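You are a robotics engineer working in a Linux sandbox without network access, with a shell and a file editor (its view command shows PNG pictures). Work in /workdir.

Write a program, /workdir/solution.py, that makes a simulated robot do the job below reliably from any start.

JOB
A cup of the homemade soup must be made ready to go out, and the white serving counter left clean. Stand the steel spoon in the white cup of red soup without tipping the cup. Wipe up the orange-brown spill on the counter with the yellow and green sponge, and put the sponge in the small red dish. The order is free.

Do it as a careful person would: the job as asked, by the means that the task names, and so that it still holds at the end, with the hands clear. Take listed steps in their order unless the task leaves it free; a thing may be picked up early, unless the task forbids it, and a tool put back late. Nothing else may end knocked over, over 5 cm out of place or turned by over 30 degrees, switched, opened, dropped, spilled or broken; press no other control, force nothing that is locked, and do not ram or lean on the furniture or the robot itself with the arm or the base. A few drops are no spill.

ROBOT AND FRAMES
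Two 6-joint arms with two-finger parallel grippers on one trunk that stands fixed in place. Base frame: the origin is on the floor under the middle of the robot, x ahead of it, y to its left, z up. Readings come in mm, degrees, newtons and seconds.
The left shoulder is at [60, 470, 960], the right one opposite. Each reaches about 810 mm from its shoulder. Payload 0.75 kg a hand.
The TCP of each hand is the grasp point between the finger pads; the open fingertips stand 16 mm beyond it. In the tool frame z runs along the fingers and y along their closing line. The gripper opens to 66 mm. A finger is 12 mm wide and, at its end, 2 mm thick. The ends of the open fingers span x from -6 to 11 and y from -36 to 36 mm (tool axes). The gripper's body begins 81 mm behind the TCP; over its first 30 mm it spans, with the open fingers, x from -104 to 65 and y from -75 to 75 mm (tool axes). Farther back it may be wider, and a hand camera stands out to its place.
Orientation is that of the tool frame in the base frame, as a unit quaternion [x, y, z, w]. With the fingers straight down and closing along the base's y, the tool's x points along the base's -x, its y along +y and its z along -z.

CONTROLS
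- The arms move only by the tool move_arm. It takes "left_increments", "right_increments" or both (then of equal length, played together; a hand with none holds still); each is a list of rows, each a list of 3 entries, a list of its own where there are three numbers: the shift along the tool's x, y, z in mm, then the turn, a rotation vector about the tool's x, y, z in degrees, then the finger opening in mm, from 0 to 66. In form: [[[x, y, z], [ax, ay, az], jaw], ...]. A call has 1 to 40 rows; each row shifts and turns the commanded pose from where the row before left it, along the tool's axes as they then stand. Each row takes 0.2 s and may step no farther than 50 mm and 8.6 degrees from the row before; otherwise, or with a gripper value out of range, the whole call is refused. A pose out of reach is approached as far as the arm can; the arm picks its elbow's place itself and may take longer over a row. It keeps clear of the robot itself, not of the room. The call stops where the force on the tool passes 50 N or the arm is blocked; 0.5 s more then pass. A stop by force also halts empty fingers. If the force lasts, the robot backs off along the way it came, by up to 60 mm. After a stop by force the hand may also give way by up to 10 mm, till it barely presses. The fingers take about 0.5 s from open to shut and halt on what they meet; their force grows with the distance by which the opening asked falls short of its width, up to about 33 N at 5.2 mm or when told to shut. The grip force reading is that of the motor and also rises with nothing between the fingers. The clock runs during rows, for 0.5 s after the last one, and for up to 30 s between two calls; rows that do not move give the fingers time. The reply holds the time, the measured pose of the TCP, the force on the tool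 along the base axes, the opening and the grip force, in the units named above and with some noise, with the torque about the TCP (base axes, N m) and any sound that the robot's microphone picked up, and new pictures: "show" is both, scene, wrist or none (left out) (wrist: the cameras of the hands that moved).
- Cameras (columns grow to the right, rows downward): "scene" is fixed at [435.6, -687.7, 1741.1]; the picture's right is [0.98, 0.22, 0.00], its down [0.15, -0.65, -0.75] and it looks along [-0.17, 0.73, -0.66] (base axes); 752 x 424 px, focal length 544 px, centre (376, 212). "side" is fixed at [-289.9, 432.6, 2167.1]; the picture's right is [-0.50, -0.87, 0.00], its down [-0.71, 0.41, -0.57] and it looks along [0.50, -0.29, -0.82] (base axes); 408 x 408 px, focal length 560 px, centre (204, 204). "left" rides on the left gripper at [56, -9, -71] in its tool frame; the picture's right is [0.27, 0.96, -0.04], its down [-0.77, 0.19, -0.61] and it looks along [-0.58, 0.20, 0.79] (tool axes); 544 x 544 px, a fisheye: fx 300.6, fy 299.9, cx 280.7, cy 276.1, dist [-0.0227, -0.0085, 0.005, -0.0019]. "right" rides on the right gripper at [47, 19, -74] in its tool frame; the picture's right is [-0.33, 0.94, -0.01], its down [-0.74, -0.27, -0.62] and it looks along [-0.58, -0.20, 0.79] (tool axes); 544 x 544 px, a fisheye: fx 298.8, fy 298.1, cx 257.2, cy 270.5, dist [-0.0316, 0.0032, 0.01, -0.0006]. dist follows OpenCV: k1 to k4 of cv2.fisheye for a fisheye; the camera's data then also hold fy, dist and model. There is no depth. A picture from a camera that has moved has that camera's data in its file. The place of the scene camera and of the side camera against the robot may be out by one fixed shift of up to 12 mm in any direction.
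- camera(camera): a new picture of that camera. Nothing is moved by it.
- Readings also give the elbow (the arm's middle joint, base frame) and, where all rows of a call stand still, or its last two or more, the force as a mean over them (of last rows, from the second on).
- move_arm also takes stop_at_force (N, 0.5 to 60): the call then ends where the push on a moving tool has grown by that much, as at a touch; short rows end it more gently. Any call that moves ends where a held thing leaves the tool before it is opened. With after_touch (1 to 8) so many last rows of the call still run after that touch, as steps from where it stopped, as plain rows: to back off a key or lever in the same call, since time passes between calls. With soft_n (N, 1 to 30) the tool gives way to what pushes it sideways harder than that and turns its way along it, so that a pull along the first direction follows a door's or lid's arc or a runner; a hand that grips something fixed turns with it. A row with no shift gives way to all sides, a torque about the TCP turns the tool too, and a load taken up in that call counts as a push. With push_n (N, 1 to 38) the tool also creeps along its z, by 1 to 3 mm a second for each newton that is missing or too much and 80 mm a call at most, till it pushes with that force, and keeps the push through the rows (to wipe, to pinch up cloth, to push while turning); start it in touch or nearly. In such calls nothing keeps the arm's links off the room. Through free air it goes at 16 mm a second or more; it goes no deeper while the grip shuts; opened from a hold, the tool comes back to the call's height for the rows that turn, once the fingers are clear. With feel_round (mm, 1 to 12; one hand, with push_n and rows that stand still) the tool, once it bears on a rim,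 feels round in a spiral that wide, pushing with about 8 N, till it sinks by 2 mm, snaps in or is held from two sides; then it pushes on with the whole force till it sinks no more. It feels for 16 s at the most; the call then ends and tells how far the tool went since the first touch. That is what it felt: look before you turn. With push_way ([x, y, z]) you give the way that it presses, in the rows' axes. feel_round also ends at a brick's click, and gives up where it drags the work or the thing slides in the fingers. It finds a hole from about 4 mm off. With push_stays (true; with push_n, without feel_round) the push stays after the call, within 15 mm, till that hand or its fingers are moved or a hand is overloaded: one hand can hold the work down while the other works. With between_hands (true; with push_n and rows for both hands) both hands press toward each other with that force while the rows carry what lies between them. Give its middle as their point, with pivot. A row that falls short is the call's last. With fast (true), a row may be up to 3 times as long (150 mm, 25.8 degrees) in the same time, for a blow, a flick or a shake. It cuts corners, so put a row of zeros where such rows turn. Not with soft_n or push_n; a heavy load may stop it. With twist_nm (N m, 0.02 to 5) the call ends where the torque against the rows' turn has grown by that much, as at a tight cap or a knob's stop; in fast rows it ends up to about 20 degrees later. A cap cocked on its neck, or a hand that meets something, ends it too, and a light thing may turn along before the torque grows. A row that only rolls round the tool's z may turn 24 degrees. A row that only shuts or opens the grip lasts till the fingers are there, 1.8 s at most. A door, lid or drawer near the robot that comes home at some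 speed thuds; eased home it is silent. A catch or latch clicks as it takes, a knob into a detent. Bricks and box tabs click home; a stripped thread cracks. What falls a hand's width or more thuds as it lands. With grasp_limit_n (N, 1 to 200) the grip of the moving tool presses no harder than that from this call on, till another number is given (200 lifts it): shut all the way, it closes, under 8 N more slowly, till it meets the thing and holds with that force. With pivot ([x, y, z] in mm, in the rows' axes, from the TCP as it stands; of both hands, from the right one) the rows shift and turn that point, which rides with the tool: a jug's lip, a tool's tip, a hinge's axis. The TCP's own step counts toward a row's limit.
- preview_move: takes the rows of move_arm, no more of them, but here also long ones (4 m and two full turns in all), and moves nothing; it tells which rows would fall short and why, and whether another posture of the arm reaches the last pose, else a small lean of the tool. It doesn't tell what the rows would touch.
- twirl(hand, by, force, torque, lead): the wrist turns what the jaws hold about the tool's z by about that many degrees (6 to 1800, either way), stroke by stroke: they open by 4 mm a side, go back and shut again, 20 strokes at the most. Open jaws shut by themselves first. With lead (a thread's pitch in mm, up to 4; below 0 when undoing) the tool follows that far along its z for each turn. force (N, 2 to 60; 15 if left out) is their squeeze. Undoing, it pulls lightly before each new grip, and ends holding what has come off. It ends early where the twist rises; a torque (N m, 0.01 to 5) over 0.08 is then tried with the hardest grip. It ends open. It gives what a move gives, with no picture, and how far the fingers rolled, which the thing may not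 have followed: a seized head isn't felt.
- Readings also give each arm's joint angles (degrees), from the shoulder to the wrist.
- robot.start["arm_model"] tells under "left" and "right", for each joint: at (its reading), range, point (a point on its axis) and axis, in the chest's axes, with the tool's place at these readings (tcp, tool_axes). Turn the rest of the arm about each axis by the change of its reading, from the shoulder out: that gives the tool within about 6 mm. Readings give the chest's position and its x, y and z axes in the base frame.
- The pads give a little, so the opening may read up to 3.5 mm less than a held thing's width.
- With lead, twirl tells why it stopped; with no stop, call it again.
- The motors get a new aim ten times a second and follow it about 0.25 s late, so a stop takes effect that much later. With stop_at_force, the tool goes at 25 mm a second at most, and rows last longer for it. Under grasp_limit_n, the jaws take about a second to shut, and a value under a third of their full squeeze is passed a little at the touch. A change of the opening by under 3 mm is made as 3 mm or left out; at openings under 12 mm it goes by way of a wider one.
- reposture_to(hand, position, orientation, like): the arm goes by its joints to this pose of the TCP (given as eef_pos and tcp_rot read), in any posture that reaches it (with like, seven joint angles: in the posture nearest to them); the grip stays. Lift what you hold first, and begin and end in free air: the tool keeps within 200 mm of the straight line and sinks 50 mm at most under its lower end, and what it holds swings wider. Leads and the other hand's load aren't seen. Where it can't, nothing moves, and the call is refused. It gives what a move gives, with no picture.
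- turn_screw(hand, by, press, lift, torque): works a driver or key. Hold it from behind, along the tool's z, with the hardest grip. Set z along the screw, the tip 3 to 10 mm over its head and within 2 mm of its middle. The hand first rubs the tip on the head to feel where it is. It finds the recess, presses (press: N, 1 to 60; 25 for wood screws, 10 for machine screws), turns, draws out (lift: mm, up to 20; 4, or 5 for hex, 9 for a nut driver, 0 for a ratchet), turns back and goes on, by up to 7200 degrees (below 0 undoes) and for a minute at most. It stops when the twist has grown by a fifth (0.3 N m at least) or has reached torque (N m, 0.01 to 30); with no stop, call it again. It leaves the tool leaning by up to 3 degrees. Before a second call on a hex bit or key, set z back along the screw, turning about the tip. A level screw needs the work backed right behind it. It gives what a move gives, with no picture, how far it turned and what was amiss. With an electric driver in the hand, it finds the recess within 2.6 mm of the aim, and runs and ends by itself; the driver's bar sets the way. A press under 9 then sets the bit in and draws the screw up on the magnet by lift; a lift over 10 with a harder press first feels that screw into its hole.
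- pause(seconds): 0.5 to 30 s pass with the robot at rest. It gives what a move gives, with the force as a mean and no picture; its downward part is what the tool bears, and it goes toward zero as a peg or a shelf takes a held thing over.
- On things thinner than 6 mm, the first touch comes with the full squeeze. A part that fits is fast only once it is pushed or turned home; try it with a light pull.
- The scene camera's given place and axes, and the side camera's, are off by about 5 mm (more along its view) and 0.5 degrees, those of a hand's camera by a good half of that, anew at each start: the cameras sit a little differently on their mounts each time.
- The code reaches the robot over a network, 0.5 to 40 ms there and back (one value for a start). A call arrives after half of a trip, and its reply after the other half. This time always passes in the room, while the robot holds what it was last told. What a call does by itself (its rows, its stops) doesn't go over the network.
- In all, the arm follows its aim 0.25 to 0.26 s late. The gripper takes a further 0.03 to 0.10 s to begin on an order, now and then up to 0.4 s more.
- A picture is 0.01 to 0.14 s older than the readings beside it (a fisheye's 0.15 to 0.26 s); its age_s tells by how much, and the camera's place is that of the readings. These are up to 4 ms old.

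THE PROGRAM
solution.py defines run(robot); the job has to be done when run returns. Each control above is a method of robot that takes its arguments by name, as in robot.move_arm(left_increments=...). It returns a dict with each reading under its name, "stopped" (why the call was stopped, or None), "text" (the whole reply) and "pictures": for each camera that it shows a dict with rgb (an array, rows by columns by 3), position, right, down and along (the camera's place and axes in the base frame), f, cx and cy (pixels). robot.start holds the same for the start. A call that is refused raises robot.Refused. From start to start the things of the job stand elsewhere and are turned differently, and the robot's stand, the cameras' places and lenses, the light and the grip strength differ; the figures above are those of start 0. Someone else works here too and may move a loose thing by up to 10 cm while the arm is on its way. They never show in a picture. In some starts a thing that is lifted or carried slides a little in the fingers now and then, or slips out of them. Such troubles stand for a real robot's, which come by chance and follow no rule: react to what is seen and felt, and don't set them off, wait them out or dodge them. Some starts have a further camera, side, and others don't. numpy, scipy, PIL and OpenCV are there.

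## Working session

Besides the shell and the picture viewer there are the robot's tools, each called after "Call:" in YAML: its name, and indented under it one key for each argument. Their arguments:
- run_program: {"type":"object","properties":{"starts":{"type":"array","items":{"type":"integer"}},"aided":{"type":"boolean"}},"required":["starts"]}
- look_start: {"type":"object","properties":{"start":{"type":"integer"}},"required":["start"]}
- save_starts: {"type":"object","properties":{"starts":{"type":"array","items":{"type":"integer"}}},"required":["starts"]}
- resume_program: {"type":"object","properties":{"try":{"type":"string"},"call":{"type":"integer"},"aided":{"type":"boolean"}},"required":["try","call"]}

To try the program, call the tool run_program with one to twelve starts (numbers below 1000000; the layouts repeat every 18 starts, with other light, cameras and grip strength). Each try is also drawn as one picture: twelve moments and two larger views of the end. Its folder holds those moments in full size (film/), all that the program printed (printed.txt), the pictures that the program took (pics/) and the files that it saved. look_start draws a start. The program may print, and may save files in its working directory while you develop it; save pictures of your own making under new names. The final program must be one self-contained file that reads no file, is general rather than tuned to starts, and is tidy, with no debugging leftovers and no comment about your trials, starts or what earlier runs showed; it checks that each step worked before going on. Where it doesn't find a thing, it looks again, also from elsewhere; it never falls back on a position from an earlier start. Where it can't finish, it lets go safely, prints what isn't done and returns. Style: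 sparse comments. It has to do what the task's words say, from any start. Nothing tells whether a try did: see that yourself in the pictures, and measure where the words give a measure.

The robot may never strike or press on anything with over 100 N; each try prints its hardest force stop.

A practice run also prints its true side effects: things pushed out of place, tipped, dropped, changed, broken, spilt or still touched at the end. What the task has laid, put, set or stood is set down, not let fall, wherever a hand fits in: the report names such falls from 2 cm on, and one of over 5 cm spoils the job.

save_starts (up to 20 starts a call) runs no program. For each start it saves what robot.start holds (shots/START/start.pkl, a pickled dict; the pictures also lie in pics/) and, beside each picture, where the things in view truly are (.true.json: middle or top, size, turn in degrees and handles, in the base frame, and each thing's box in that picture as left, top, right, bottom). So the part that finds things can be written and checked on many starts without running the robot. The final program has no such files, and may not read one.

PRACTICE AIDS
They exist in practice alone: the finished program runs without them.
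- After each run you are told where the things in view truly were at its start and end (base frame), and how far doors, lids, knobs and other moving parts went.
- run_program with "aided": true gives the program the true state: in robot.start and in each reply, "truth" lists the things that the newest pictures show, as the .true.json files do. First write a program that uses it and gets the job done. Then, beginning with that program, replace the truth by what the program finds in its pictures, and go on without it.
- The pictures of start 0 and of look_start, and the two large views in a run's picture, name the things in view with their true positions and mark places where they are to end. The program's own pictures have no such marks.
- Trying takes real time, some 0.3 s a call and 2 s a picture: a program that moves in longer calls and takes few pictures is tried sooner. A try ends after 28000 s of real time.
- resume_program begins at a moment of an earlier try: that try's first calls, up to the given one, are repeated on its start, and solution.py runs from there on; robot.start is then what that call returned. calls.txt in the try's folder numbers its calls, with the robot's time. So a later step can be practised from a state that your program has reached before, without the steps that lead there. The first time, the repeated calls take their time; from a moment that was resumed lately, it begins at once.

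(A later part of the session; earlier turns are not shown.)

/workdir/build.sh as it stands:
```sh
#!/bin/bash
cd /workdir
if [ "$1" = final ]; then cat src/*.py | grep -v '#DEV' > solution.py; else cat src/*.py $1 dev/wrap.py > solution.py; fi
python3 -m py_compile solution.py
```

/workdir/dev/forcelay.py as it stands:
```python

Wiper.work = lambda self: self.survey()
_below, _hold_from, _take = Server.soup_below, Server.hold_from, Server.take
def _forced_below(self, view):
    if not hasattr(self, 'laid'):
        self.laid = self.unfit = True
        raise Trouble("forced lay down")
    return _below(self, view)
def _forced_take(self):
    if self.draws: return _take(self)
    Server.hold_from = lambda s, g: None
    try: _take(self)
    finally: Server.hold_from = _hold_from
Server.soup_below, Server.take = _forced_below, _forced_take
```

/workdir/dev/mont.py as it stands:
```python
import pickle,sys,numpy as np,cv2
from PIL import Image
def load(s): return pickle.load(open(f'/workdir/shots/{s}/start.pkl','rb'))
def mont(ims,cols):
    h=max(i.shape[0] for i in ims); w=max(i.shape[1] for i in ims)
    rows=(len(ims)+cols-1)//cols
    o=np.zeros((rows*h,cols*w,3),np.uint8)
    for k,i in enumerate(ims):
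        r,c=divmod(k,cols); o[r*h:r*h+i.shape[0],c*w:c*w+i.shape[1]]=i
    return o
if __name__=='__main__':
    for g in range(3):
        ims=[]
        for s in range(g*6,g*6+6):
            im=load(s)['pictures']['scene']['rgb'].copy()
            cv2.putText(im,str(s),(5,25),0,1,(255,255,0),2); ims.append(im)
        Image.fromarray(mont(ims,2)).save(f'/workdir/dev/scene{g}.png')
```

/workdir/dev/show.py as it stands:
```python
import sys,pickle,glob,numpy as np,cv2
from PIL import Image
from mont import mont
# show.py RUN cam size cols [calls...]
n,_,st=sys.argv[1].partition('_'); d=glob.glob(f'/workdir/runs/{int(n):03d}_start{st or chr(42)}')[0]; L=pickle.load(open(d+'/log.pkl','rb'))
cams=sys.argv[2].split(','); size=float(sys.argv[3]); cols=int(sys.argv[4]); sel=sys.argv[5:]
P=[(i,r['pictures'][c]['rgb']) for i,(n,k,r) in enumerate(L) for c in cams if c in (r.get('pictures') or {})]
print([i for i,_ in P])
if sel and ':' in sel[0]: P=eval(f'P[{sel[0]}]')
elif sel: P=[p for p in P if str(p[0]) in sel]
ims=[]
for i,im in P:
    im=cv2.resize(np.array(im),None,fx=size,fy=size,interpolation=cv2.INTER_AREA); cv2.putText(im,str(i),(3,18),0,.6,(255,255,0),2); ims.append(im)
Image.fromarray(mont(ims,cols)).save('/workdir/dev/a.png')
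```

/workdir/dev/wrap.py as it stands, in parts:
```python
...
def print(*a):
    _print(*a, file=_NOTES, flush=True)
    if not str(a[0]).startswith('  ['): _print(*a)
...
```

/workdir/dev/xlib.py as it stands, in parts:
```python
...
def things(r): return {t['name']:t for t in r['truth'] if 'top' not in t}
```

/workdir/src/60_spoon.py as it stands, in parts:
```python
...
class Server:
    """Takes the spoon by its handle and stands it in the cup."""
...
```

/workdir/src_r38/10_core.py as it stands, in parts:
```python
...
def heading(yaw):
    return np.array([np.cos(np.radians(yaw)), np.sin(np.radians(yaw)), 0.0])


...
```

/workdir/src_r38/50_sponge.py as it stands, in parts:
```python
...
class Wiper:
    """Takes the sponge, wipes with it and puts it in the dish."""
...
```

Call:
run_program:
  starts: [45,50,54,55,56,57,58,59,60,61,62,63]
  aided: true

```text
start 45: the program ran to its end; ended at 255 s after 189 calls; force stops 0; side effects: none; picture: runs/039_start45/film.png
truly, at the start (base frame, mm): soup spoon middle [374.0, -103.0, 978.0], turned -80.0 degrees; sponge middle [367.0, 204.0, 985.0]; sponge dish top [443.0, 344.0, 973.0], turned 171.0 degrees; red sponge dish middle [443.0, 344.0, 976.0], turned 171.0 degrees
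truly, at the end (base frame, mm): soup spoon middle [621.0, -80.0, 1036.0], turned 101.0 degrees; sponge middle [442.0, 346.0, 990.0]; sponge dish top [444.0, 344.0, 973.0], turned 171.0 degrees; red sponge dish middle [444.0, 344.0, 976.0], turned 171.0 degrees; mug middle [431.0, 733.0, 1028.0], turned -24.0 degrees; cup rack middle [458.0, 817.0, 1034.0], turned -84.0 degrees; mug middle [511.0, 804.0, 1028.0], turned -84.0 degrees
The job is done.

start 50: the program ran to its end; ended at 253 s after 208 calls; force stops 0; side effects: none; picture: runs/039_start50/film.png
truly, at the start (base frame, mm): soup spoon middle [388.0, -157.0, 952.0], turned 114.0 degrees; soup cup top [577.0, -154.0, 949.0], turned 145.0 degrees; sponge middle [373.0, 177.0, 959.0]; sponge dish top [496.0, 254.0, 947.0], turned -60.0 degrees; red sponge dish middle [496.0, 254.0, 950.0], turned -60.0 degrees; soup cup middle [577.0, -154.0, 977.0], turned 145.0 degrees
truly, at the end (base frame, mm): soup spoon middle [617.0, -164.0, 1008.0], turned 166.0 degrees; soup cup top [577.0, -153.0, 949.0], turned 145.0 degrees; sponge middle [498.0, 252.0, 963.0]; sponge dish top [495.0, 258.0, 947.0], turned -60.0 degrees; mug middle [500.0, 679.0, 1000.0], turned -31.0 degrees; red sponge dish middle [495.0, 258.0, 950.0], turned -60.0 degrees; cup rack middle [535.0, 757.0, 1006.0], turned -91.0 degrees; mug middle [585.0, 738.0, 1000.0], turned -91.0 degrees; mug middle [502.0, 837.0, 1000.0], turned 29.0 degrees
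Trouble: the spoon is not under the hand
The job is done.

start 54: the program ran to its end; ended at 223 s after 171 calls; force stops 0; side effects: none; picture: runs/039_start54/film.png
truly, at the start (base frame, mm): soup spoon middle [335.0, -139.0, 959.0], turned 79.0 degrees; sponge middle [348.0, 212.0, 966.0]; sponge dish top [378.0, 403.0, 954.0], turned -54.0 degrees; red sponge dish middle [378.0, 403.0, 957.0], turned -54.0 degrees; soup cup middle [502.0, -61.0, 984.0], turned 32.0 degrees
truly, at the end (base frame, mm): soup spoon middle [526.0, -26.0, 1015.0], turned -120.0 degrees; sponge middle [373.0, 402.0, 970.0]; sponge dish top [379.0, 407.0, 954.0], turned -54.0 degrees; red sponge dish middle [379.0, 407.0, 957.0], turned -54.0 degrees; mug middle [478.0, 711.0, 1008.0], turned -31.0 degrees; cup rack middle [514.0, 789.0, 1013.0], turned -91.0 degrees
The job is done.

start 55: the program ran to its end; ended at 351 s after 254 calls; force stops 0; side effects: none; picture: runs/039_start55/film.png
truly, at the start (base frame, mm): soup spoon middle [305.0, -89.0, 988.0], turned -89.0 degrees; soup cup top [438.0, -44.0, 985.0], turned -125.0 degrees; sponge middle [320.0, 225.0, 996.0]; sponge dish top [328.0, 361.0, 983.0], turned 94.0 degrees; red sponge dish middle [328.0, 361.0, 986.0], turned 94.0 degrees; soup cup middle [438.0, -44.0, 1014.0], turned -125.0 degrees
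truly, at the end (base frame, mm): soup spoon middle [482.0, -40.0, 1046.0], turned -172.0 degrees; soup cup top [438.0, -44.0, 985.0], turned -125.0 degrees; sponge middle [319.0, 354.0, 1000.0]; sponge dish top [328.0, 361.0, 983.0], turned 94.0 degrees; red sponge dish middle [328.0, 361.0, 986.0], turned 94.0 degrees; mug middle [423.0, 744.0, 1038.0], turned -29.0 degrees; cup rack middle [456.0, 826.0, 1044.0], turned -89.0 degrees
Trouble: the spoon is not under the hand
Trouble: the spoon has slipped out
The job is done.

start 56: the program ran to its end; ended at 232 s after 176 calls; force stops 0; side effects: none; picture: runs/039_start56/film.png
truly, at the start (base frame, mm): soup spoon middle [372.0, -99.0, 944.0], turned -84.0 degrees; soup cup top [500.0, -113.0, 941.0], turned -84.0 degrees; sponge middle [386.0, 228.0, 951.0]; sponge dish top [504.0, 324.0, 939.0], turned -27.0 degrees; soup cup middle [500.0, -113.0, 968.0], turned -84.0 degrees; red sponge dish middle [504.0, 324.0, 942.0], turned -27.0 degrees
truly, at the end (base frame, mm): soup spoon middle [541.0, -114.0, 998.0], turned 179.0 degrees; soup cup top [500.0, -113.0, 941.0], turned -84.0 degrees; sponge middle [506.0, 327.0, 955.0]; sponge dish top [504.0, 324.0, 939.0], turned -27.0 degrees; red sponge dish middle [504.0, 324.0, 942.0], turned -27.0 degrees; mug middle [483.0, 721.0, 991.0], turned -29.0 degrees; cup rack middle [514.0, 799.0, 996.0], turned -89.0 degrees; mug middle [563.0, 782.0, 991.0], turned -89.0 degrees
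The job is done.

start 57: the program ran to its end; ended at 261 s after 194 calls; force stops 0; side effects: none; picture: runs/039_start57/film.png
truly, at the start (base frame, mm): soup spoon middle [374.0, 129.0, 991.0], turned -90.0 degrees; soup cup top [464.0, 52.0, 987.0], turned -90.0 degrees; sponge middle [358.0, 482.0, 998.0]; sponge dish top [501.0, 578.0, 985.0], turned -81.0 degrees; red sponge dish middle [501.0, 578.0, 988.0], turned -81.0 degrees; far fridge door middle [-51.0, -704.0, 1153.0], turned to 0.0 degrees (shut 0.0, open 110.0)
truly, at the end (base frame, mm): soup spoon middle [465.0, 9.0, 1048.0], turned 93.0 degrees; soup cup top [464.0, 52.0, 987.0], turned -90.0 degrees; sponge middle [496.0, 578.0, 1002.0]; sponge dish top [501.0, 578.0, 985.0], turned -81.0 degrees; red sponge dish middle [501.0, 578.0, 988.0], turned -81.0 degrees; far fridge door middle [-51.0, -704.0, 1153.0], turned to 0.0 degrees (shut 0.0, open 110.0)
truly, parts that move: far fridge door turns from 0 (shut) to 110 (open) degrees: 0 at the start, 0 to 0 on the way, 0 at the end
Trouble: the spoon is not where it was seen
The job is done.

start 58: the program ran to its end; ended at 202 s after 165 calls; force stops 0; side effects: none; picture: runs/039_start58/film.png
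truly, at the start (base frame, mm): soup spoon middle [361.0, 464.0, 961.0], turned -56.0 degrees; sponge middle [197.0, 706.0, 968.0]; sponge dish top [139.0, 837.0, 956.0], turned 116.0 degrees; far fridge door middle [642.0, -428.0, 1119.0], turned to 0.0 degrees (shut 0.0, open 110.0); soup cup middle [448.0, 565.0, 986.0], turned -79.0 degrees; near fridge door middle [229.0, -862.0, 1119.0], turned to 0.0 degrees (shut 0.0, open 110.0)
truly, at the end (base frame, mm): soup spoon middle [463.0, 526.0, 1017.0], turned 111.0 degrees; soup cup top [448.0, 565.0, 958.0], turned -79.0 degrees; sponge middle [144.0, 835.0, 972.0]; sponge dish top [139.0, 837.0, 956.0], turned 116.0 degrees; soup cup middle [448.0, 565.0, 986.0], turned -79.0 degrees; far fridge door middle [642.0, -428.0, 1119.0], turned to 0.0 degrees (shut 0.0, open 110.0); near fridge door middle [229.0, -862.0, 1119.0], turned to 0.0 degrees (shut 0.0, open 110.0)
truly, parts that move: far fridge door turns from 0 (shut) to 110 (open) degrees: 0 at the start, 0 to 0 on the way, 0 at the end; near fridge door turns from 0 (shut) to 110 (open) degrees: 0 at the start, 0 to 0 on the way, 0 at the end
The job is done.

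start 59: the program ran to its end; ended at 233 s after 178 calls; force stops 0; side effects: none; picture: runs/039_start59/film.png
truly, at the start (base frame, mm): soup spoon middle [357.0, 7.0, 936.0], turned -80.0 degrees; soup cup top [450.0, -120.0, 933.0], turned -102.0 degrees; sponge middle [360.0, 316.0, 943.0]; sponge dish top [375.0, 478.0, 931.0], turned 101.0 degrees; red sponge dish middle [375.0, 478.0, 934.0], turned 101.0 degrees; soup cup middle [450.0, -120.0, 961.0], turned -102.0 degrees
truly, at the end (base frame, mm): soup spoon middle [492.0, -121.0, 991.0], turned -179.0 degrees; soup cup top [450.0, -121.0, 933.0], turned -102.0 degrees; sponge middle [370.0, 474.0, 947.0]; sponge dish top [379.0, 478.0, 931.0], turned 102.0 degrees; red sponge dish middle [379.0, 478.0, 934.0], turned 102.0 degrees; mug middle [447.0, 806.0, 983.0], turned -27.0 degrees; soup cup middle [450.0, -121.0, 961.0], turned -102.0 degrees
The job is done.

start 60: the program ran to its end; ended at 234 s after 179 calls; force stops 0; side effects: none; picture: runs/039_start60/film.png
truly, at the start (base frame, mm): soup spoon middle [407.0, -62.0, 939.0], turned 86.0 degrees; soup cup top [563.0, -89.0, 936.0], turned -131.0 degrees; sponge middle [437.0, 232.0, 946.0]; sponge dish top [421.0, 379.0, 934.0], turned 173.0 degrees; red sponge dish middle [421.0, 379.0, 937.0], turned 173.0 degrees; soup cup middle [563.0, -89.0, 963.0], turned -131.0 degrees
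truly, at the end (base frame, mm): soup spoon middle [600.0, -106.0, 994.0], turned 160.0 degrees; soup cup top [563.0, -89.0, 936.0], turned -131.0 degrees; sponge middle [427.0, 380.0, 950.0]; sponge dish top [422.0, 379.0, 934.0], turned 173.0 degrees; red sponge dish middle [422.0, 379.0, 937.0], turned 173.0 degrees; mug middle [495.0, 693.0, 986.0], turned -33.0 degrees; cup rack middle [531.0, 768.0, 992.0], turned -93.0 degrees; mug middle [579.0, 748.0, 986.0], turned -93.0 degrees
The job is done.

start 61: the program ran to its end; ended at 234 s after 184 calls; force stops 0; side effects: none; picture: runs/039_start61/film.png
truly, at the start (base frame, mm): soup spoon middle [392.0, -134.0, 928.0], turned -74.0 degrees; sponge middle [357.0, 208.0, 935.0]; sponge dish top [345.0, 329.0, 923.0], turned -92.0 degrees; red sponge dish middle [345.0, 329.0, 926.0], turned -92.0 degrees; soup cup middle [495.0, -12.0, 952.0], turned -89.0 degrees
truly, at the end (base frame, mm): soup spoon middle [506.0, 21.0, 983.0], turned -111.0 degrees; sponge middle [347.0, 329.0, 939.0]; sponge dish top [348.0, 331.0, 923.0], turned -92.0 degrees; red sponge dish middle [348.0, 331.0, 926.0], turned -92.0 degrees; mug middle [413.0, 718.0, 975.0], turned -28.0 degrees; cup rack middle [443.0, 796.0, 981.0], turned -88.0 degrees; mug middle [493.0, 780.0, 975.0], turned -88.0 degrees; mug middle [407.0, 872.0, 975.0], turned 32.0 degrees; brown serving tray middle [432.0, 835.0, 930.0], turned -88.0 degrees
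The job is done.

start 62: the program ran to its end; ended at 215 s after 178 calls; force stops 0; side effects: none; picture: runs/039_start62/film.png
truly, at the start (base frame, mm): soup spoon middle [255.0, -198.0, 975.0], turned -91.0 degrees; soup cup top [460.0, -6.0, 972.0], turned -99.0 degrees; sponge middle [297.0, 200.0, 982.0]; sponge dish top [330.0, 446.0, 970.0], turned -80.0 degrees; red sponge dish middle [330.0, 446.0, 973.0], turned -80.0 degrees; soup cup middle [460.0, -6.0, 1000.0], turned -99.0 degrees
truly, at the end (base frame, mm): soup spoon middle [463.0, 37.0, 1032.0], turned -95.0 degrees; soup cup top [460.0, -6.0, 972.0], turned -99.0 degrees; sponge middle [324.0, 443.0, 986.0]; sponge dish top [330.0, 446.0, 970.0], turned -80.0 degrees; red sponge dish middle [330.0, 446.0, 973.0], turned -80.0 degrees; mug middle [447.0, 709.0, 1024.0], turned -33.0 degrees; cup rack middle [486.0, 788.0, 1030.0], turned -93.0 degrees; mug middle [536.0, 766.0, 1024.0], turned -93.0 degrees
The job is done.

start 63: the program ran to its end; ended at 234 s after 181 calls; force stops 0; side effects: none; picture: runs/039_start63/film.png
truly, at the start (base frame, mm): soup spoon middle [374.0, -103.0, 978.0], turned -80.0 degrees; sponge middle [367.0, 204.0, 985.0]; sponge dish top [443.0, 344.0, 973.0], turned 171.0 degrees; red sponge dish middle [443.0, 344.0, 976.0], turned 171.0 degrees; soup cup middle [612.0, -38.0, 1004.0], turned -176.0 degrees
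truly, at the end (base frame, mm): soup spoon middle [621.0, -80.0, 1036.0], turned 98.0 degrees; sponge middle [445.0, 346.0, 990.0]; sponge dish top [442.0, 344.0, 973.0], turned 172.0 degrees; red sponge dish middle [442.0, 344.0, 976.0], turned 172.0 degrees; mug middle [431.0, 733.0, 1028.0], turned -24.0 degrees; cup rack middle [458.0, 817.0, 1034.0], turned -84.0 degrees; mug middle [511.0, 804.0, 1028.0], turned -84.0 degrees
The job is done.
```

```bash
cd /workdir/dev && sed -i '/^Wiper.work = /d' forcelay.py && cat >> forcelay.py <<'E'
_rng = np.random.default_rng()
def _shift(scene, name):
    d = heading(_rng.uniform(-100, 100) if name != 'cup' else _rng.uniform(0, 360)) * _rng.uniform(50, 95)
    scene.things[name] = replace(scene.things[name], centre=scene.things[name].centre + d)
    print('shifted', name, d)
_survey, _stand = Wiper.survey, Server.stand
def _s(self):
    _survey(self); _shift(self.scene, 'dish'); _shift(self.scene, 'sponge')
def _t(self):
    if hasattr(self, 'laid') and not hasattr(self, 'sh'):
        self.sh = 1; _shift(self.scene, 'cup')
    _stand(self)
Wiper.survey, Server.stand = _s, _t
E
cd .. && ./build.sh dev/forcelay.py
```

```text
(no output)
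```

Call:
run_program:
  starts: [64,65,66,67,68,69,70,71,75,76,77,80]
  aided: true

```text
start 64: the program ran to its end; ended at 388 s after 288 calls; force stops 0; side effects: none; picture: runs/040_start64/film.png
truly, at the start (base frame, mm): soup spoon middle [329.0, -134.0, 938.0], turned 95.0 degrees; soup cup top [496.0, 32.0, 935.0], turned -73.0 degrees; sponge middle [350.0, 233.0, 945.0]; sponge dish top [409.0, 362.0, 933.0], turned 153.0 degrees; red sponge dish middle [409.0, 362.0, 936.0], turned 153.0 degrees; soup cup middle [496.0, 32.0, 962.0], turned -73.0 degrees
truly, at the end (base frame, mm): soup spoon middle [509.0, -7.0, 992.0], turned 109.0 degrees; soup cup top [496.0, 31.0, 935.0], turned -73.0 degrees; sponge middle [408.0, 361.0, 949.0]; sponge dish top [409.0, 362.0, 933.0], turned 153.0 degrees; red sponge dish middle [409.0, 362.0, 936.0], turned 153.0 degrees; mug middle [482.0, 704.0, 985.0], turned -32.0 degrees; cup rack middle [517.0, 779.0, 990.0], turned -92.0 degrees; mug middle [565.0, 760.0, 985.0], turned -92.0 degrees
shifted dish [56.4 61.6  0. ]
shifted sponge [ 46.2 -19.3   0. ]
Trouble: the spoon had to be drawn to a better place first
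Trouble: forced lay down
shifted cup [19.5 58.7  0. ]
The job is done.

start 65: the program ran to its end; ended at 395 s after 316 calls; force stops 0; side effects: none; picture: runs/040_start65/film.png
truly, at the start (base frame, mm): soup spoon middle [354.0, -124.0, 956.0], turned 92.0 degrees; sponge middle [341.0, 242.0, 963.0]; sponge dish top [459.0, 378.0, 951.0], turned 31.0 degrees; red sponge dish middle [459.0, 378.0, 954.0], turned 31.0 degrees; soup cup middle [507.0, -123.0, 981.0], turned 17.0 degrees
truly, at the end (base frame, mm): soup spoon middle [543.0, -144.0, 1012.0], turned 154.0 degrees; soup cup top [507.0, -123.0, 953.0], turned 17.0 degrees; sponge middle [458.0, 379.0, 967.0]; sponge dish top [455.0, 376.0, 951.0], turned 30.0 degrees; red sponge dish middle [455.0, 376.0, 954.0], turned 30.0 degrees; mug middle [427.0, 756.0, 1004.0], turned -27.0 degrees; cup rack middle [457.0, 836.0, 1010.0], turned -87.0 degrees; mug middle [508.0, 820.0, 1004.0], turned -87.0 degrees; soup cup middle [507.0, -123.0, 981.0], turned 17.0 degrees
shifted dish [ 75.5 -25.3   0. ]
shifted sponge [ 29.1 -70.2   0. ]
Trouble: the spoon is not under the hand
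Trouble: the spoon had to be drawn to a better place first
Trouble: forced lay down
shifted cup [-7.  55.2  0. ]
The job is done.

start 66: the program ran to its end; ended at 365 s after 277 calls; force stops 0; side effects: none; picture: runs/040_start66/film.png
truly, at the start (base frame, mm): soup spoon middle [455.0, -117.0, 984.0], turned -77.0 degrees; soup cup top [569.0, -188.0, 980.0], turned -128.0 degrees; sponge middle [425.0, 260.0, 991.0]; sponge dish top [551.0, 281.0, 978.0], turned 101.0 degrees; red sponge dish middle [551.0, 281.0, 981.0], turned 101.0 degrees; soup cup middle [569.0, -188.0, 1009.0], turned -128.0 degrees
truly, at the end (base frame, mm): soup spoon middle [585.0, -148.0, 1041.0], turned -114.0 degrees; soup cup top [569.0, -188.0, 980.0], turned -128.0 degrees; sponge middle [549.0, 278.0, 995.0]; sponge dish top [550.0, 281.0, 978.0], turned 101.0 degrees; red sponge dish middle [550.0, 281.0, 981.0], turned 101.0 degrees; mug middle [561.0, 757.0, 1033.0], turned 14.0 degrees; soup cup middle [569.0, -188.0, 1009.0], turned -128.0 degrees
shifted dish [77.1 50.4  0. ]
shifted sponge [ 49.3 -10.7   0. ]
Trouble: the spoon had to be drawn to a better place first
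Trouble: forced lay down
shifted cup [-68.7  23.4   0. ]
The job is done.

start 67: the program ran to its end; ended at 431 s after 295 calls; force stops 0; side effects: none; picture: runs/040_start67/film.png
truly, at the start (base frame, mm): soup spoon middle [392.0, -75.0, 972.0], turned -95.0 degrees; soup cup top [562.0, -87.0, 969.0], turned -85.0 degrees; sponge middle [393.0, 236.0, 979.0]; sponge dish top [436.0, 431.0, 967.0], turned 177.0 degrees; red sponge dish middle [436.0, 431.0, 970.0], turned 177.0 degrees
truly, at the end (base frame, mm): soup spoon middle [605.0, -90.0, 1029.0], turned 178.0 degrees; soup cup top [562.0, -87.0, 969.0], turned -85.0 degrees; sponge middle [439.0, 433.0, 983.0]; sponge dish top [436.0, 431.0, 967.0], turned 177.0 degrees; red sponge dish middle [436.0, 431.0, 970.0], turned 177.0 degrees; mug middle [447.0, 762.0, 1021.0], turned -40.0 degrees
shifted dish [ 24.9 -61.4   0. ]
shifted sponge [  3.8 -55.1   0. ]
Trouble: the spoon had to be drawn to a better place first
Trouble: forced lay down
shifted cup [ 38.8 -62.5   0. ]
The job is done.

start 68: the program ran to its end; ended at 348 s after 288 calls; force stops 0; side effects: none; picture: runs/040_start68/film.png
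truly, at the start (base frame, mm): soup spoon middle [388.0, -157.0, 952.0], turned 114.0 degrees; soup cup top [577.0, -154.0, 949.0], turned 145.0 degrees; sponge middle [373.0, 177.0, 959.0]; sponge dish top [496.0, 254.0, 947.0], turned -60.0 degrees; red sponge dish middle [496.0, 254.0, 950.0], turned -60.0 degrees; soup cup middle [577.0, -154.0, 977.0], turned 145.0 degrees
truly, at the end (base frame, mm): soup spoon middle [618.0, -163.0, 1008.0], turned 165.0 degrees; soup cup top [577.0, -154.0, 949.0], turned 145.0 degrees; sponge middle [500.0, 254.0, 963.0]; sponge dish top [491.0, 252.0, 947.0], turned -60.0 degrees; mug middle [500.0, 679.0, 1000.0], turned -31.0 degrees; red sponge dish middle [491.0, 252.0, 950.0], turned -60.0 degrees; cup rack middle [535.0, 757.0, 1006.0], turned -91.0 degrees; mug middle [585.0, 738.0, 1000.0], turned -91.0 degrees; mug middle [502.0, 837.0, 1000.0], turned 29.0 degrees
shifted dish [ 51.  -63.4   0. ]
shifted sponge [ -6.4 -80.7   0. ]
Trouble: the spoon had to be drawn to a better place first
Trouble: forced lay down
shifted cup [-63.9  56.7   0. ]
The job is done.

start 69: the program ran to its end; ended at 931 s after 780 calls; force stops 0; side effects: sponge tipped; sponge was laid on the spill, not wiped over it; picture: runs/040_start69/film.png
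truly, at the start (base frame, mm): soup spoon middle [381.0, 18.0, 932.0], turned -85.0 degrees; sponge middle [510.0, 331.0, 939.0]; sponge dish top [459.0, 528.0, 927.0], turned -69.0 degrees; red sponge dish middle [459.0, 528.0, 930.0], turned -69.0 degrees; far fridge door middle [11.0, -785.0, 1088.0], turned to 0.0 degrees (shut 0.0, open 110.0)
truly, at the end (base frame, mm): soup spoon middle [520.0, -29.0, 988.0], turned 97.0 degrees; soup cup top [516.0, 12.0, 929.0], turned -86.0 degrees; sponge middle [518.0, 361.0, 955.0]; sponge dish top [459.0, 528.0, 927.0], turned -69.0 degrees; red sponge dish middle [459.0, 528.0, 930.0], turned -69.0 degrees; mug middle [462.0, 836.0, 980.0], turned -26.0 degrees; far fridge door middle [11.0, -785.0, 1088.0], turned to 0.0 degrees (shut 0.0, open 110.0)
truly, parts that move: far fridge door turns from 0 (shut) to 110 (open) degrees: 0 at the start, 0 to 0 on the way, 0 at the end
shifted dish [63.5 57.8  0. ]
shifted sponge [-10.7  76.9   0. ]
Trouble: the fingers did not get down beside the sponge
Trouble: the sponge cannot be measured
Trouble: the sponge cannot be measured
Trouble: the sponge cannot be measured
Trouble: the sponge cannot be measured
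Trouble: the sponge cannot be measured
Trouble: the sponge cannot be measured
Trouble: the sponge cannot be measured
Trouble: the sponge cannot be measured
Trouble: the sponge cannot be measured
Trouble: the sponge cannot be measured
Trouble: the sponge cannot be measured
Trouble: the sponge cannot be measured
Trouble: the sponge cannot be measured
Trouble: the sponge cannot be measured
Trouble: the sponge cannot be measured
Trouble: the sponge cannot be measured
Trouble: the sponge cannot be measured
Trouble: the sponge cannot be measured
Trouble: the sponge cannot be measured
Trouble: the spoon had to be drawn to a better place first
Trouble: forced lay down
shifted cup [44.1 50.8  0. ]
Not done: the spill is not wiped up; the sponge is not in the dish

start 70: the program ran to its end; ended at 357 s after 289 calls; force stops 0; side effects: none; picture: runs/040_start70/film.png
truly, at the start (base frame, mm): soup spoon middle [398.0, -213.0, 975.0], turned 162.0 degrees; sponge middle [330.0, 189.0, 982.0]; sponge dish top [352.0, 396.0, 970.0], turned -144.0 degrees; red sponge dish middle [352.0, 396.0, 973.0], turned -144.0 degrees; soup cup middle [577.0, -71.0, 1000.0], turned 35.0 degrees
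truly, at the end (base frame, mm): soup spoon middle [617.0, -87.0, 1032.0], turned 158.0 degrees; sponge middle [349.0, 392.0, 986.0]; sponge dish top [352.0, 395.0, 970.0], turned -144.0 degrees; red sponge dish middle [352.0, 395.0, 973.0], turned -144.0 degrees; mug middle [431.0, 732.0, 1024.0], turned -27.0 degrees; cup rack middle [461.0, 815.0, 1030.0], turned -87.0 degrees; mug middle [513.0, 799.0, 1024.0], turned -87.0 degrees
shifted dish [74.5  4.4  0. ]
shifted sponge [66.9 61.5  0. ]
Trouble: the spoon had to be drawn to a better place first
Trouble: forced lay down
shifted cup [ 42.7 -43.7   0. ]
The job is done.

start 71: the simulator could not run this start; take another

start 75: the program ran to its end; ended at 655 s after 460 calls; force stops 0; side effects: none; picture: runs/040_start75/film.png
truly, at the start (base frame, mm): soup spoon middle [374.0, 129.0, 991.0], turned -90.0 degrees; sponge middle [358.0, 482.0, 998.0]; sponge dish top [501.0, 578.0, 985.0], turned -81.0 degrees; soup cup middle [464.0, 52.0, 1016.0], turned -90.0 degrees; red sponge dish middle [501.0, 578.0, 988.0], turned -81.0 degrees; far fridge door middle [-51.0, -704.0, 1153.0], turned to 0.0 degrees (shut 0.0, open 110.0)
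truly, at the end (base frame, mm): soup spoon middle [359.0, 208.0, 991.0], turned -90.0 degrees; sponge middle [504.0, 573.0, 1002.0]; sponge dish top [501.0, 578.0, 985.0], turned -81.0 degrees; red sponge dish middle [501.0, 578.0, 988.0], turned -81.0 degrees; far fridge door middle [-51.0, -704.0, 1153.0], turned to 0.0 degrees (shut 0.0, open 110.0)
truly, parts that move: far fridge door turns from 0 (shut) to 110 (open) degrees: 0 at the start, 0 to 0 on the way, 0 at the end
shifted dish [ 64.4 -49.9   0. ]
shifted sponge [ 61.1 -48.1   0. ]
Trouble: the spoon had to be drawn to a better place first
Trouble: the spoon is not where it was seen
Trouble: the spoon is not where it was seen
Trouble: the spoon is not where it was seen
Trouble: the spoon is not where it was seen
Trouble: the spoon is not where it was seen
Trouble: the spoon is not where it was seen
Trouble: the spoon is not where it was seen
Trouble: the spoon is not where it was seen
Trouble: the spoon is not where it was seen
Trouble: the spoon is not where it was seen
Trouble: the spoon is not where it was seen
Trouble: the spoon is not where it was seen
Trouble: the spoon is not where it was seen
Trouble: the spoon is not where it was seen
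Trouble: the spoon is not where it was seen
Trouble: the spoon is not where it was seen
Trouble: the spoon is not where it was seen
Trouble: the spoon is not where it was seen
Trouble: the spoon is not where it was seen
Not done: the spoon does not stand in the cup

start 76: the program ran to its end; ended at 343 s after 274 calls; force stops 0; side effects: none; picture: runs/040_start76/film.png
truly, at the start (base frame, mm): soup spoon middle [361.0, 464.0, 961.0], turned -56.0 degrees; sponge middle [197.0, 706.0, 968.0]; sponge dish top [139.0, 837.0, 956.0], turned 116.0 degrees; soup cup middle [448.0, 565.0, 986.0], turned -79.0 degrees; far fridge door middle [642.0, -428.0, 1119.0], turned to 0.0 degrees (shut 0.0, open 110.0); near fridge door middle [229.0, -862.0, 1119.0], turned to 0.0 degrees (shut 0.0, open 110.0)
truly, at the end (base frame, mm): soup spoon middle [458.0, 525.0, 1017.0], turned 104.0 degrees; soup cup top [448.0, 565.0, 958.0], turned -79.0 degrees; sponge middle [135.0, 832.0, 972.0]; sponge dish top [140.0, 835.0, 956.0], turned 116.0 degrees; soup cup middle [448.0, 565.0, 986.0], turned -79.0 degrees; far fridge door middle [642.0, -428.0, 1119.0], turned to 0.0 degrees (shut 0.0, open 110.0); near fridge door middle [229.0, -862.0, 1119.0], turned to 0.0 degrees (shut 0.0, open 110.0)
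truly, parts that move: far fridge door turns from 0 (shut) to 110 (open) degrees: 0 at the start, 0 to 0 on the way, 0 at the end; near fridge door turns from 0 (shut) to 110 (open) degrees: 0 at the start, 0 to 0 on the way, 0 at the end
shifted dish [-4.9 54.4  0. ]
shifted sponge [-6.3 73.7  0. ]
Trouble: the spoon had to be drawn to a better place first
Trouble: forced lay down
shifted cup [61.4 49.7  0. ]
The job is done.

start 77: the program ran to its end; ended at 433 s after 326 calls; force stops 0; side effects: none; picture: runs/040_start77/film.png
truly, at the start (base frame, mm): soup spoon middle [357.0, 7.0, 936.0], turned -80.0 degrees; soup cup top [450.0, -120.0, 933.0], turned -102.0 degrees; sponge middle [360.0, 316.0, 943.0]; sponge dish top [375.0, 478.0, 931.0], turned 101.0 degrees; red sponge dish middle [375.0, 478.0, 934.0], turned 101.0 degrees; soup cup middle [450.0, -120.0, 961.0], turned -102.0 degrees; mug middle [447.0, 806.0, 983.0], turned -27.0 degrees
truly, at the end (base frame, mm): soup spoon middle [421.0, -149.0, 991.0], turned 42.0 degrees; soup cup top [450.0, -121.0, 933.0], turned -102.0 degrees; sponge middle [375.0, 475.0, 947.0]; sponge dish top [375.0, 478.0, 931.0], turned 101.0 degrees; red sponge dish middle [375.0, 478.0, 934.0], turned 101.0 degrees; mug middle [447.0, 806.0, 983.0], turned -27.0 degrees; soup cup middle [450.0, -121.0, 961.0], turned -102.0 degrees
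shifted dish [ 10.6 -56.5   0. ]
shifted sponge [ 89.  -14.3   0. ]
Trouble: the spoon had to be drawn to a better place first
Trouble: forced lay down
shifted cup [69.6 27.4  0. ]
Trouble: the cup is not to be seen
The job is done.

start 80: the program ran to its end; ended at 577 s after 363 calls; force stops 0; side effects: none; picture: runs/040_start80/film.png
truly, at the start (base frame, mm): soup spoon middle [255.0, -198.0, 975.0], turned -91.0 degrees; soup cup top [460.0, -6.0, 972.0], turned -99.0 degrees; sponge middle [297.0, 200.0, 982.0]; sponge dish top [330.0, 446.0, 970.0], turned -80.0 degrees; red sponge dish middle [330.0, 446.0, 973.0], turned -80.0 degrees; soup cup middle [460.0, -6.0, 1000.0], turned -99.0 degrees
truly, at the end (base frame, mm): soup spoon middle [504.0, -6.0, 1033.0], turned -173.0 degrees; soup cup top [460.0, -6.0, 972.0], turned -99.0 degrees; sponge middle [333.0, 445.0, 986.0]; sponge dish top [332.0, 447.0, 970.0], turned -80.0 degrees; red sponge dish middle [332.0, 447.0, 973.0], turned -80.0 degrees; mug middle [447.0, 709.0, 1024.0], turned -33.0 degrees; cup rack middle [486.0, 788.0, 1030.0], turned -93.0 degrees; mug middle [536.0, 766.0, 1024.0], turned -93.0 degrees
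shifted dish [ 9.3 90.5  0. ]
shifted sponge [ 72.3 -55.8   0. ]
Trouble: the spoon had to be drawn to a better place first
Trouble: the spoon is not under the hand
Trouble: the spoon is not where it was seen
Trouble: forced lay down
shifted cup [-50.7  -8.1   0. ]
The job is done.
```

```bash
cd /workdir && head -30 runs/040_start69/notes.txt | cut -c1-170; echo; grep -E "style|shut|hold|Trouble|draw| spoon" runs/040_start75/notes.txt | head -20; cd dev; python3 show.py 040_start69 left 0.6 4 14:66
```

```text
3 dish 1  [468.0 529.8 934.0] 19.1 [141.8 97.0] [-0.0 -0.1 -0.1 0.4 0.4 -0.0] miss 0.53 0.05
3 dish 1  [468.0 529.8 934.0] 19.1 [141.8 97.0] [0.0 -0.1 -0.1 0.4 0.4 -0.0] miss 0.53 0.05
6 dish 2  [451.3 534.1 936.3] 20.3 [139.8 95.8] [0.0 -0.1 0.1 1.5 1.8 -1.1] miss 0.60 0.69
9 dish 3  [450.6 531.7 936.8] 20.0 [139.4 95.7] [-0.0 -0.2 0.2 1.3 1.9 -0.8] miss 0.60 0.64
12 stains ((3202 [398.4 227.0 924.6]))
shifted dish [63.5 57.8  0. ]
shifted sponge [-10.7  76.9   0. ]
15 sponge 1  [504.2 333.5 954.5] 167.3 [94.2 64.2] [-0.0 -0.5 -0.1 1.2 2.1 -0.8] miss 0.44 0.20
15 sponge 1  [486.7 374.0 963.2] 79.1 [100.0 69.1] [0.0 2.6 2.4 1.7 0.5 -1.3] miss 2.61 13.9
18 sponge 2  [505.9 335.1 954.5] 168.1 [93.8 63.8] [-0.0 -0.3 -0.1 1.3 1.9 -1.3] miss 0.41 0.16
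21 sponge 3  [506.9 335.2 954.5] 168.2 [93.8 63.8] [-0.0 -0.3 -0.0 1.4 1.7 -1.5] miss 0.46 0.24
25 sponge 4  [506.9 334.5 954.8] 168.1 [93.6 63.7] [-0.0 -0.3 0.0 1.2 1.6 -1.4] miss 0.53 0.28
43 top [-3.5 1.1 -40.0] 49.0 [4.0 15.8 20.1]
50 top [-5.1 8.2 -40.0] 44.9 [4.6 17.0 27.5]
55 top [-4.6 3.7 -40.0] 47.8 [4.2 16.1 23.4]
66 TRUE lifted [59.0 -166.0 25.0] 57.0 [459.0 528.0 930.0] [0.3 0.1 3.3]
70 top [-0.4 -13.6 -20.9] 63.9 [3.3 7.4 8.4]
71 TRUE left [59.0 -166.0 25.0] 57.0 [459.0 528.0 930.0] [0.7 -0.2 12.5]
85 top [-2.4 -14.1 -21.2] 64.6 [3.2 7.5 8.5]
86 TRUE left [59.0 -167.0 25.0] 57.0 [459.0 528.0 930.0] [-1.5 -0.7 13.1]
97 top [-1.2 -15.6 -19.6] 64.0 [3.3 7.5 8.5]
98 TRUE left [59.0 -167.0 25.0] 57.0 [459.0 528.0 930.0] [0.0 0.2 13.9]
Trouble: the fingers did not get down beside the sponge
Trouble: the sponge cannot be measured
Trouble: the sponge cannot be measured
Trouble: the sponge cannot be measured
Trouble: the sponge cannot be measured
Trouble: the sponge cannot be measured
Trouble: the sponge cannot be measured
Trouble: the sponge cannot be measured

120 spoon ([374.5 131.0 988.7] 275.0 0.55)
123 spoon ([374.5 131.0 988.7] 275.0 0.52)
123 style left 2.11 Grasp(along=-20, pitch=0, roll=0)
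127 spoon ([373.5 131.0 988.7] 271.0 0.73)
130 spoon ([372.5 130.0 988.7] 270.0 0.71)
145 shut [-0.6 0.9 -5.1] 8.00 988.7
145 draw [-13.9 78.8 0.0] 2 6.07
Trouble: the spoon had to be drawn to a better place first
165 spoon None
Trouble: the spoon is not where it was seen
178 spoon None
Trouble: the spoon is not where it was seen
195 spoon None
Trouble: the spoon is not where it was seen
208 spoon None
Trouble: the spoon is not where it was seen
229 spoon None
Trouble: the spoon is not where it was seen
243 spoon None
Trouble: the spoon is not where it was seenTraceback (most recent call last):
  File "/workdir/dev/show.py", line 5, in <module>
    n,_,st=sys.argv[1].partition('_'); d=glob.glob(f'/workdir/runs/{int(n):03d}_start{st or chr(42)}')[0]; L=pickle.load(open(d+'/log.pkl','rb'))
                                         ~~~~~~~~~~~~~~~~~~~~~~~~~~~~~~~~~~~~~~~~~~~~~~~~~~~~~~~~~~~~~^^^
IndexError: list index out of range
```

View /workdir/dev/a.png

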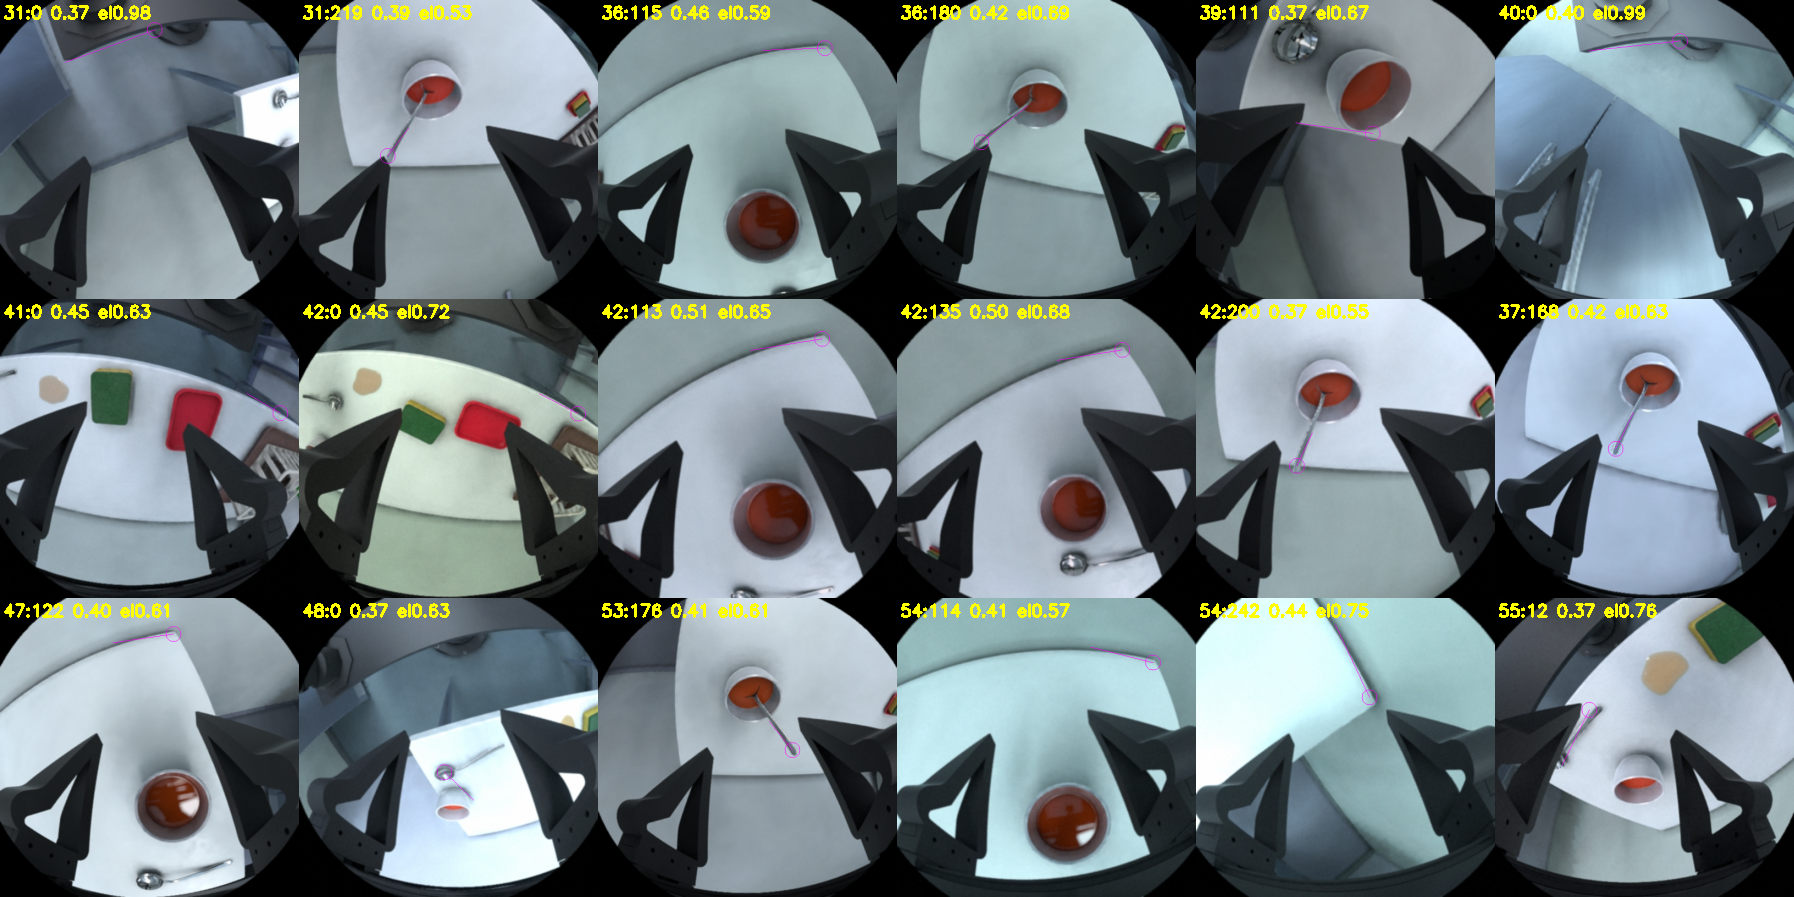

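```bash
cd /workdir && ls && wc -l src/*.py && ls dev | head -100
```

```text
__pycache__
build.sh
dev
pics
runs
shots
solution.py
src
src_r31
src_r34
src_r35
src_r36
src_r38
start0
  335 src/10_core.py
  162 src/20_fit.py
  220 src/30_find.py
  213 src/40_scene.py
  290 src/50_sponge.py
  454 src/60_spoon.py
   35 src/70_run.py
 1709 total
a.png
b.png
cups.pkl
e1.py
e10.py
e2.py
e3.py
e4.py
e5.py
e6.py
e7.py
e8.py
e8a.py
e9.py
ed.py
forcelay.py
geo.py
handset.pkl
heldset.pkl
kin.py
lib.py
mkcup.py
mkheld.py
mkset.py
mont.py
nearcup.py
old_core.py
old_fit.py
path.py
pick.py
r45.pkl
scene0.png
scene1.png
scene2.png
show.py
spoononly.py
sum.py
t1.py
t10.py
t11.py
t12.py
t13.py
t2.py
t20.py
t21.py
t22.py
t23.py
t24.py
t25.py
t26.py
t27.py
t28.py
t29.py
t3.py
t30.py
t31.py
t32.py
t33.py
t34.py
t35.py
t36.py
t37.py
t38.py
t39.py
t4.py
t40.py
t41.py
t42.py
t43.py
t44.py
t45.py
t46.py
t5.py
t6.py
t7.py
t8.py
t9.py
wrap.py
xlib.py
```

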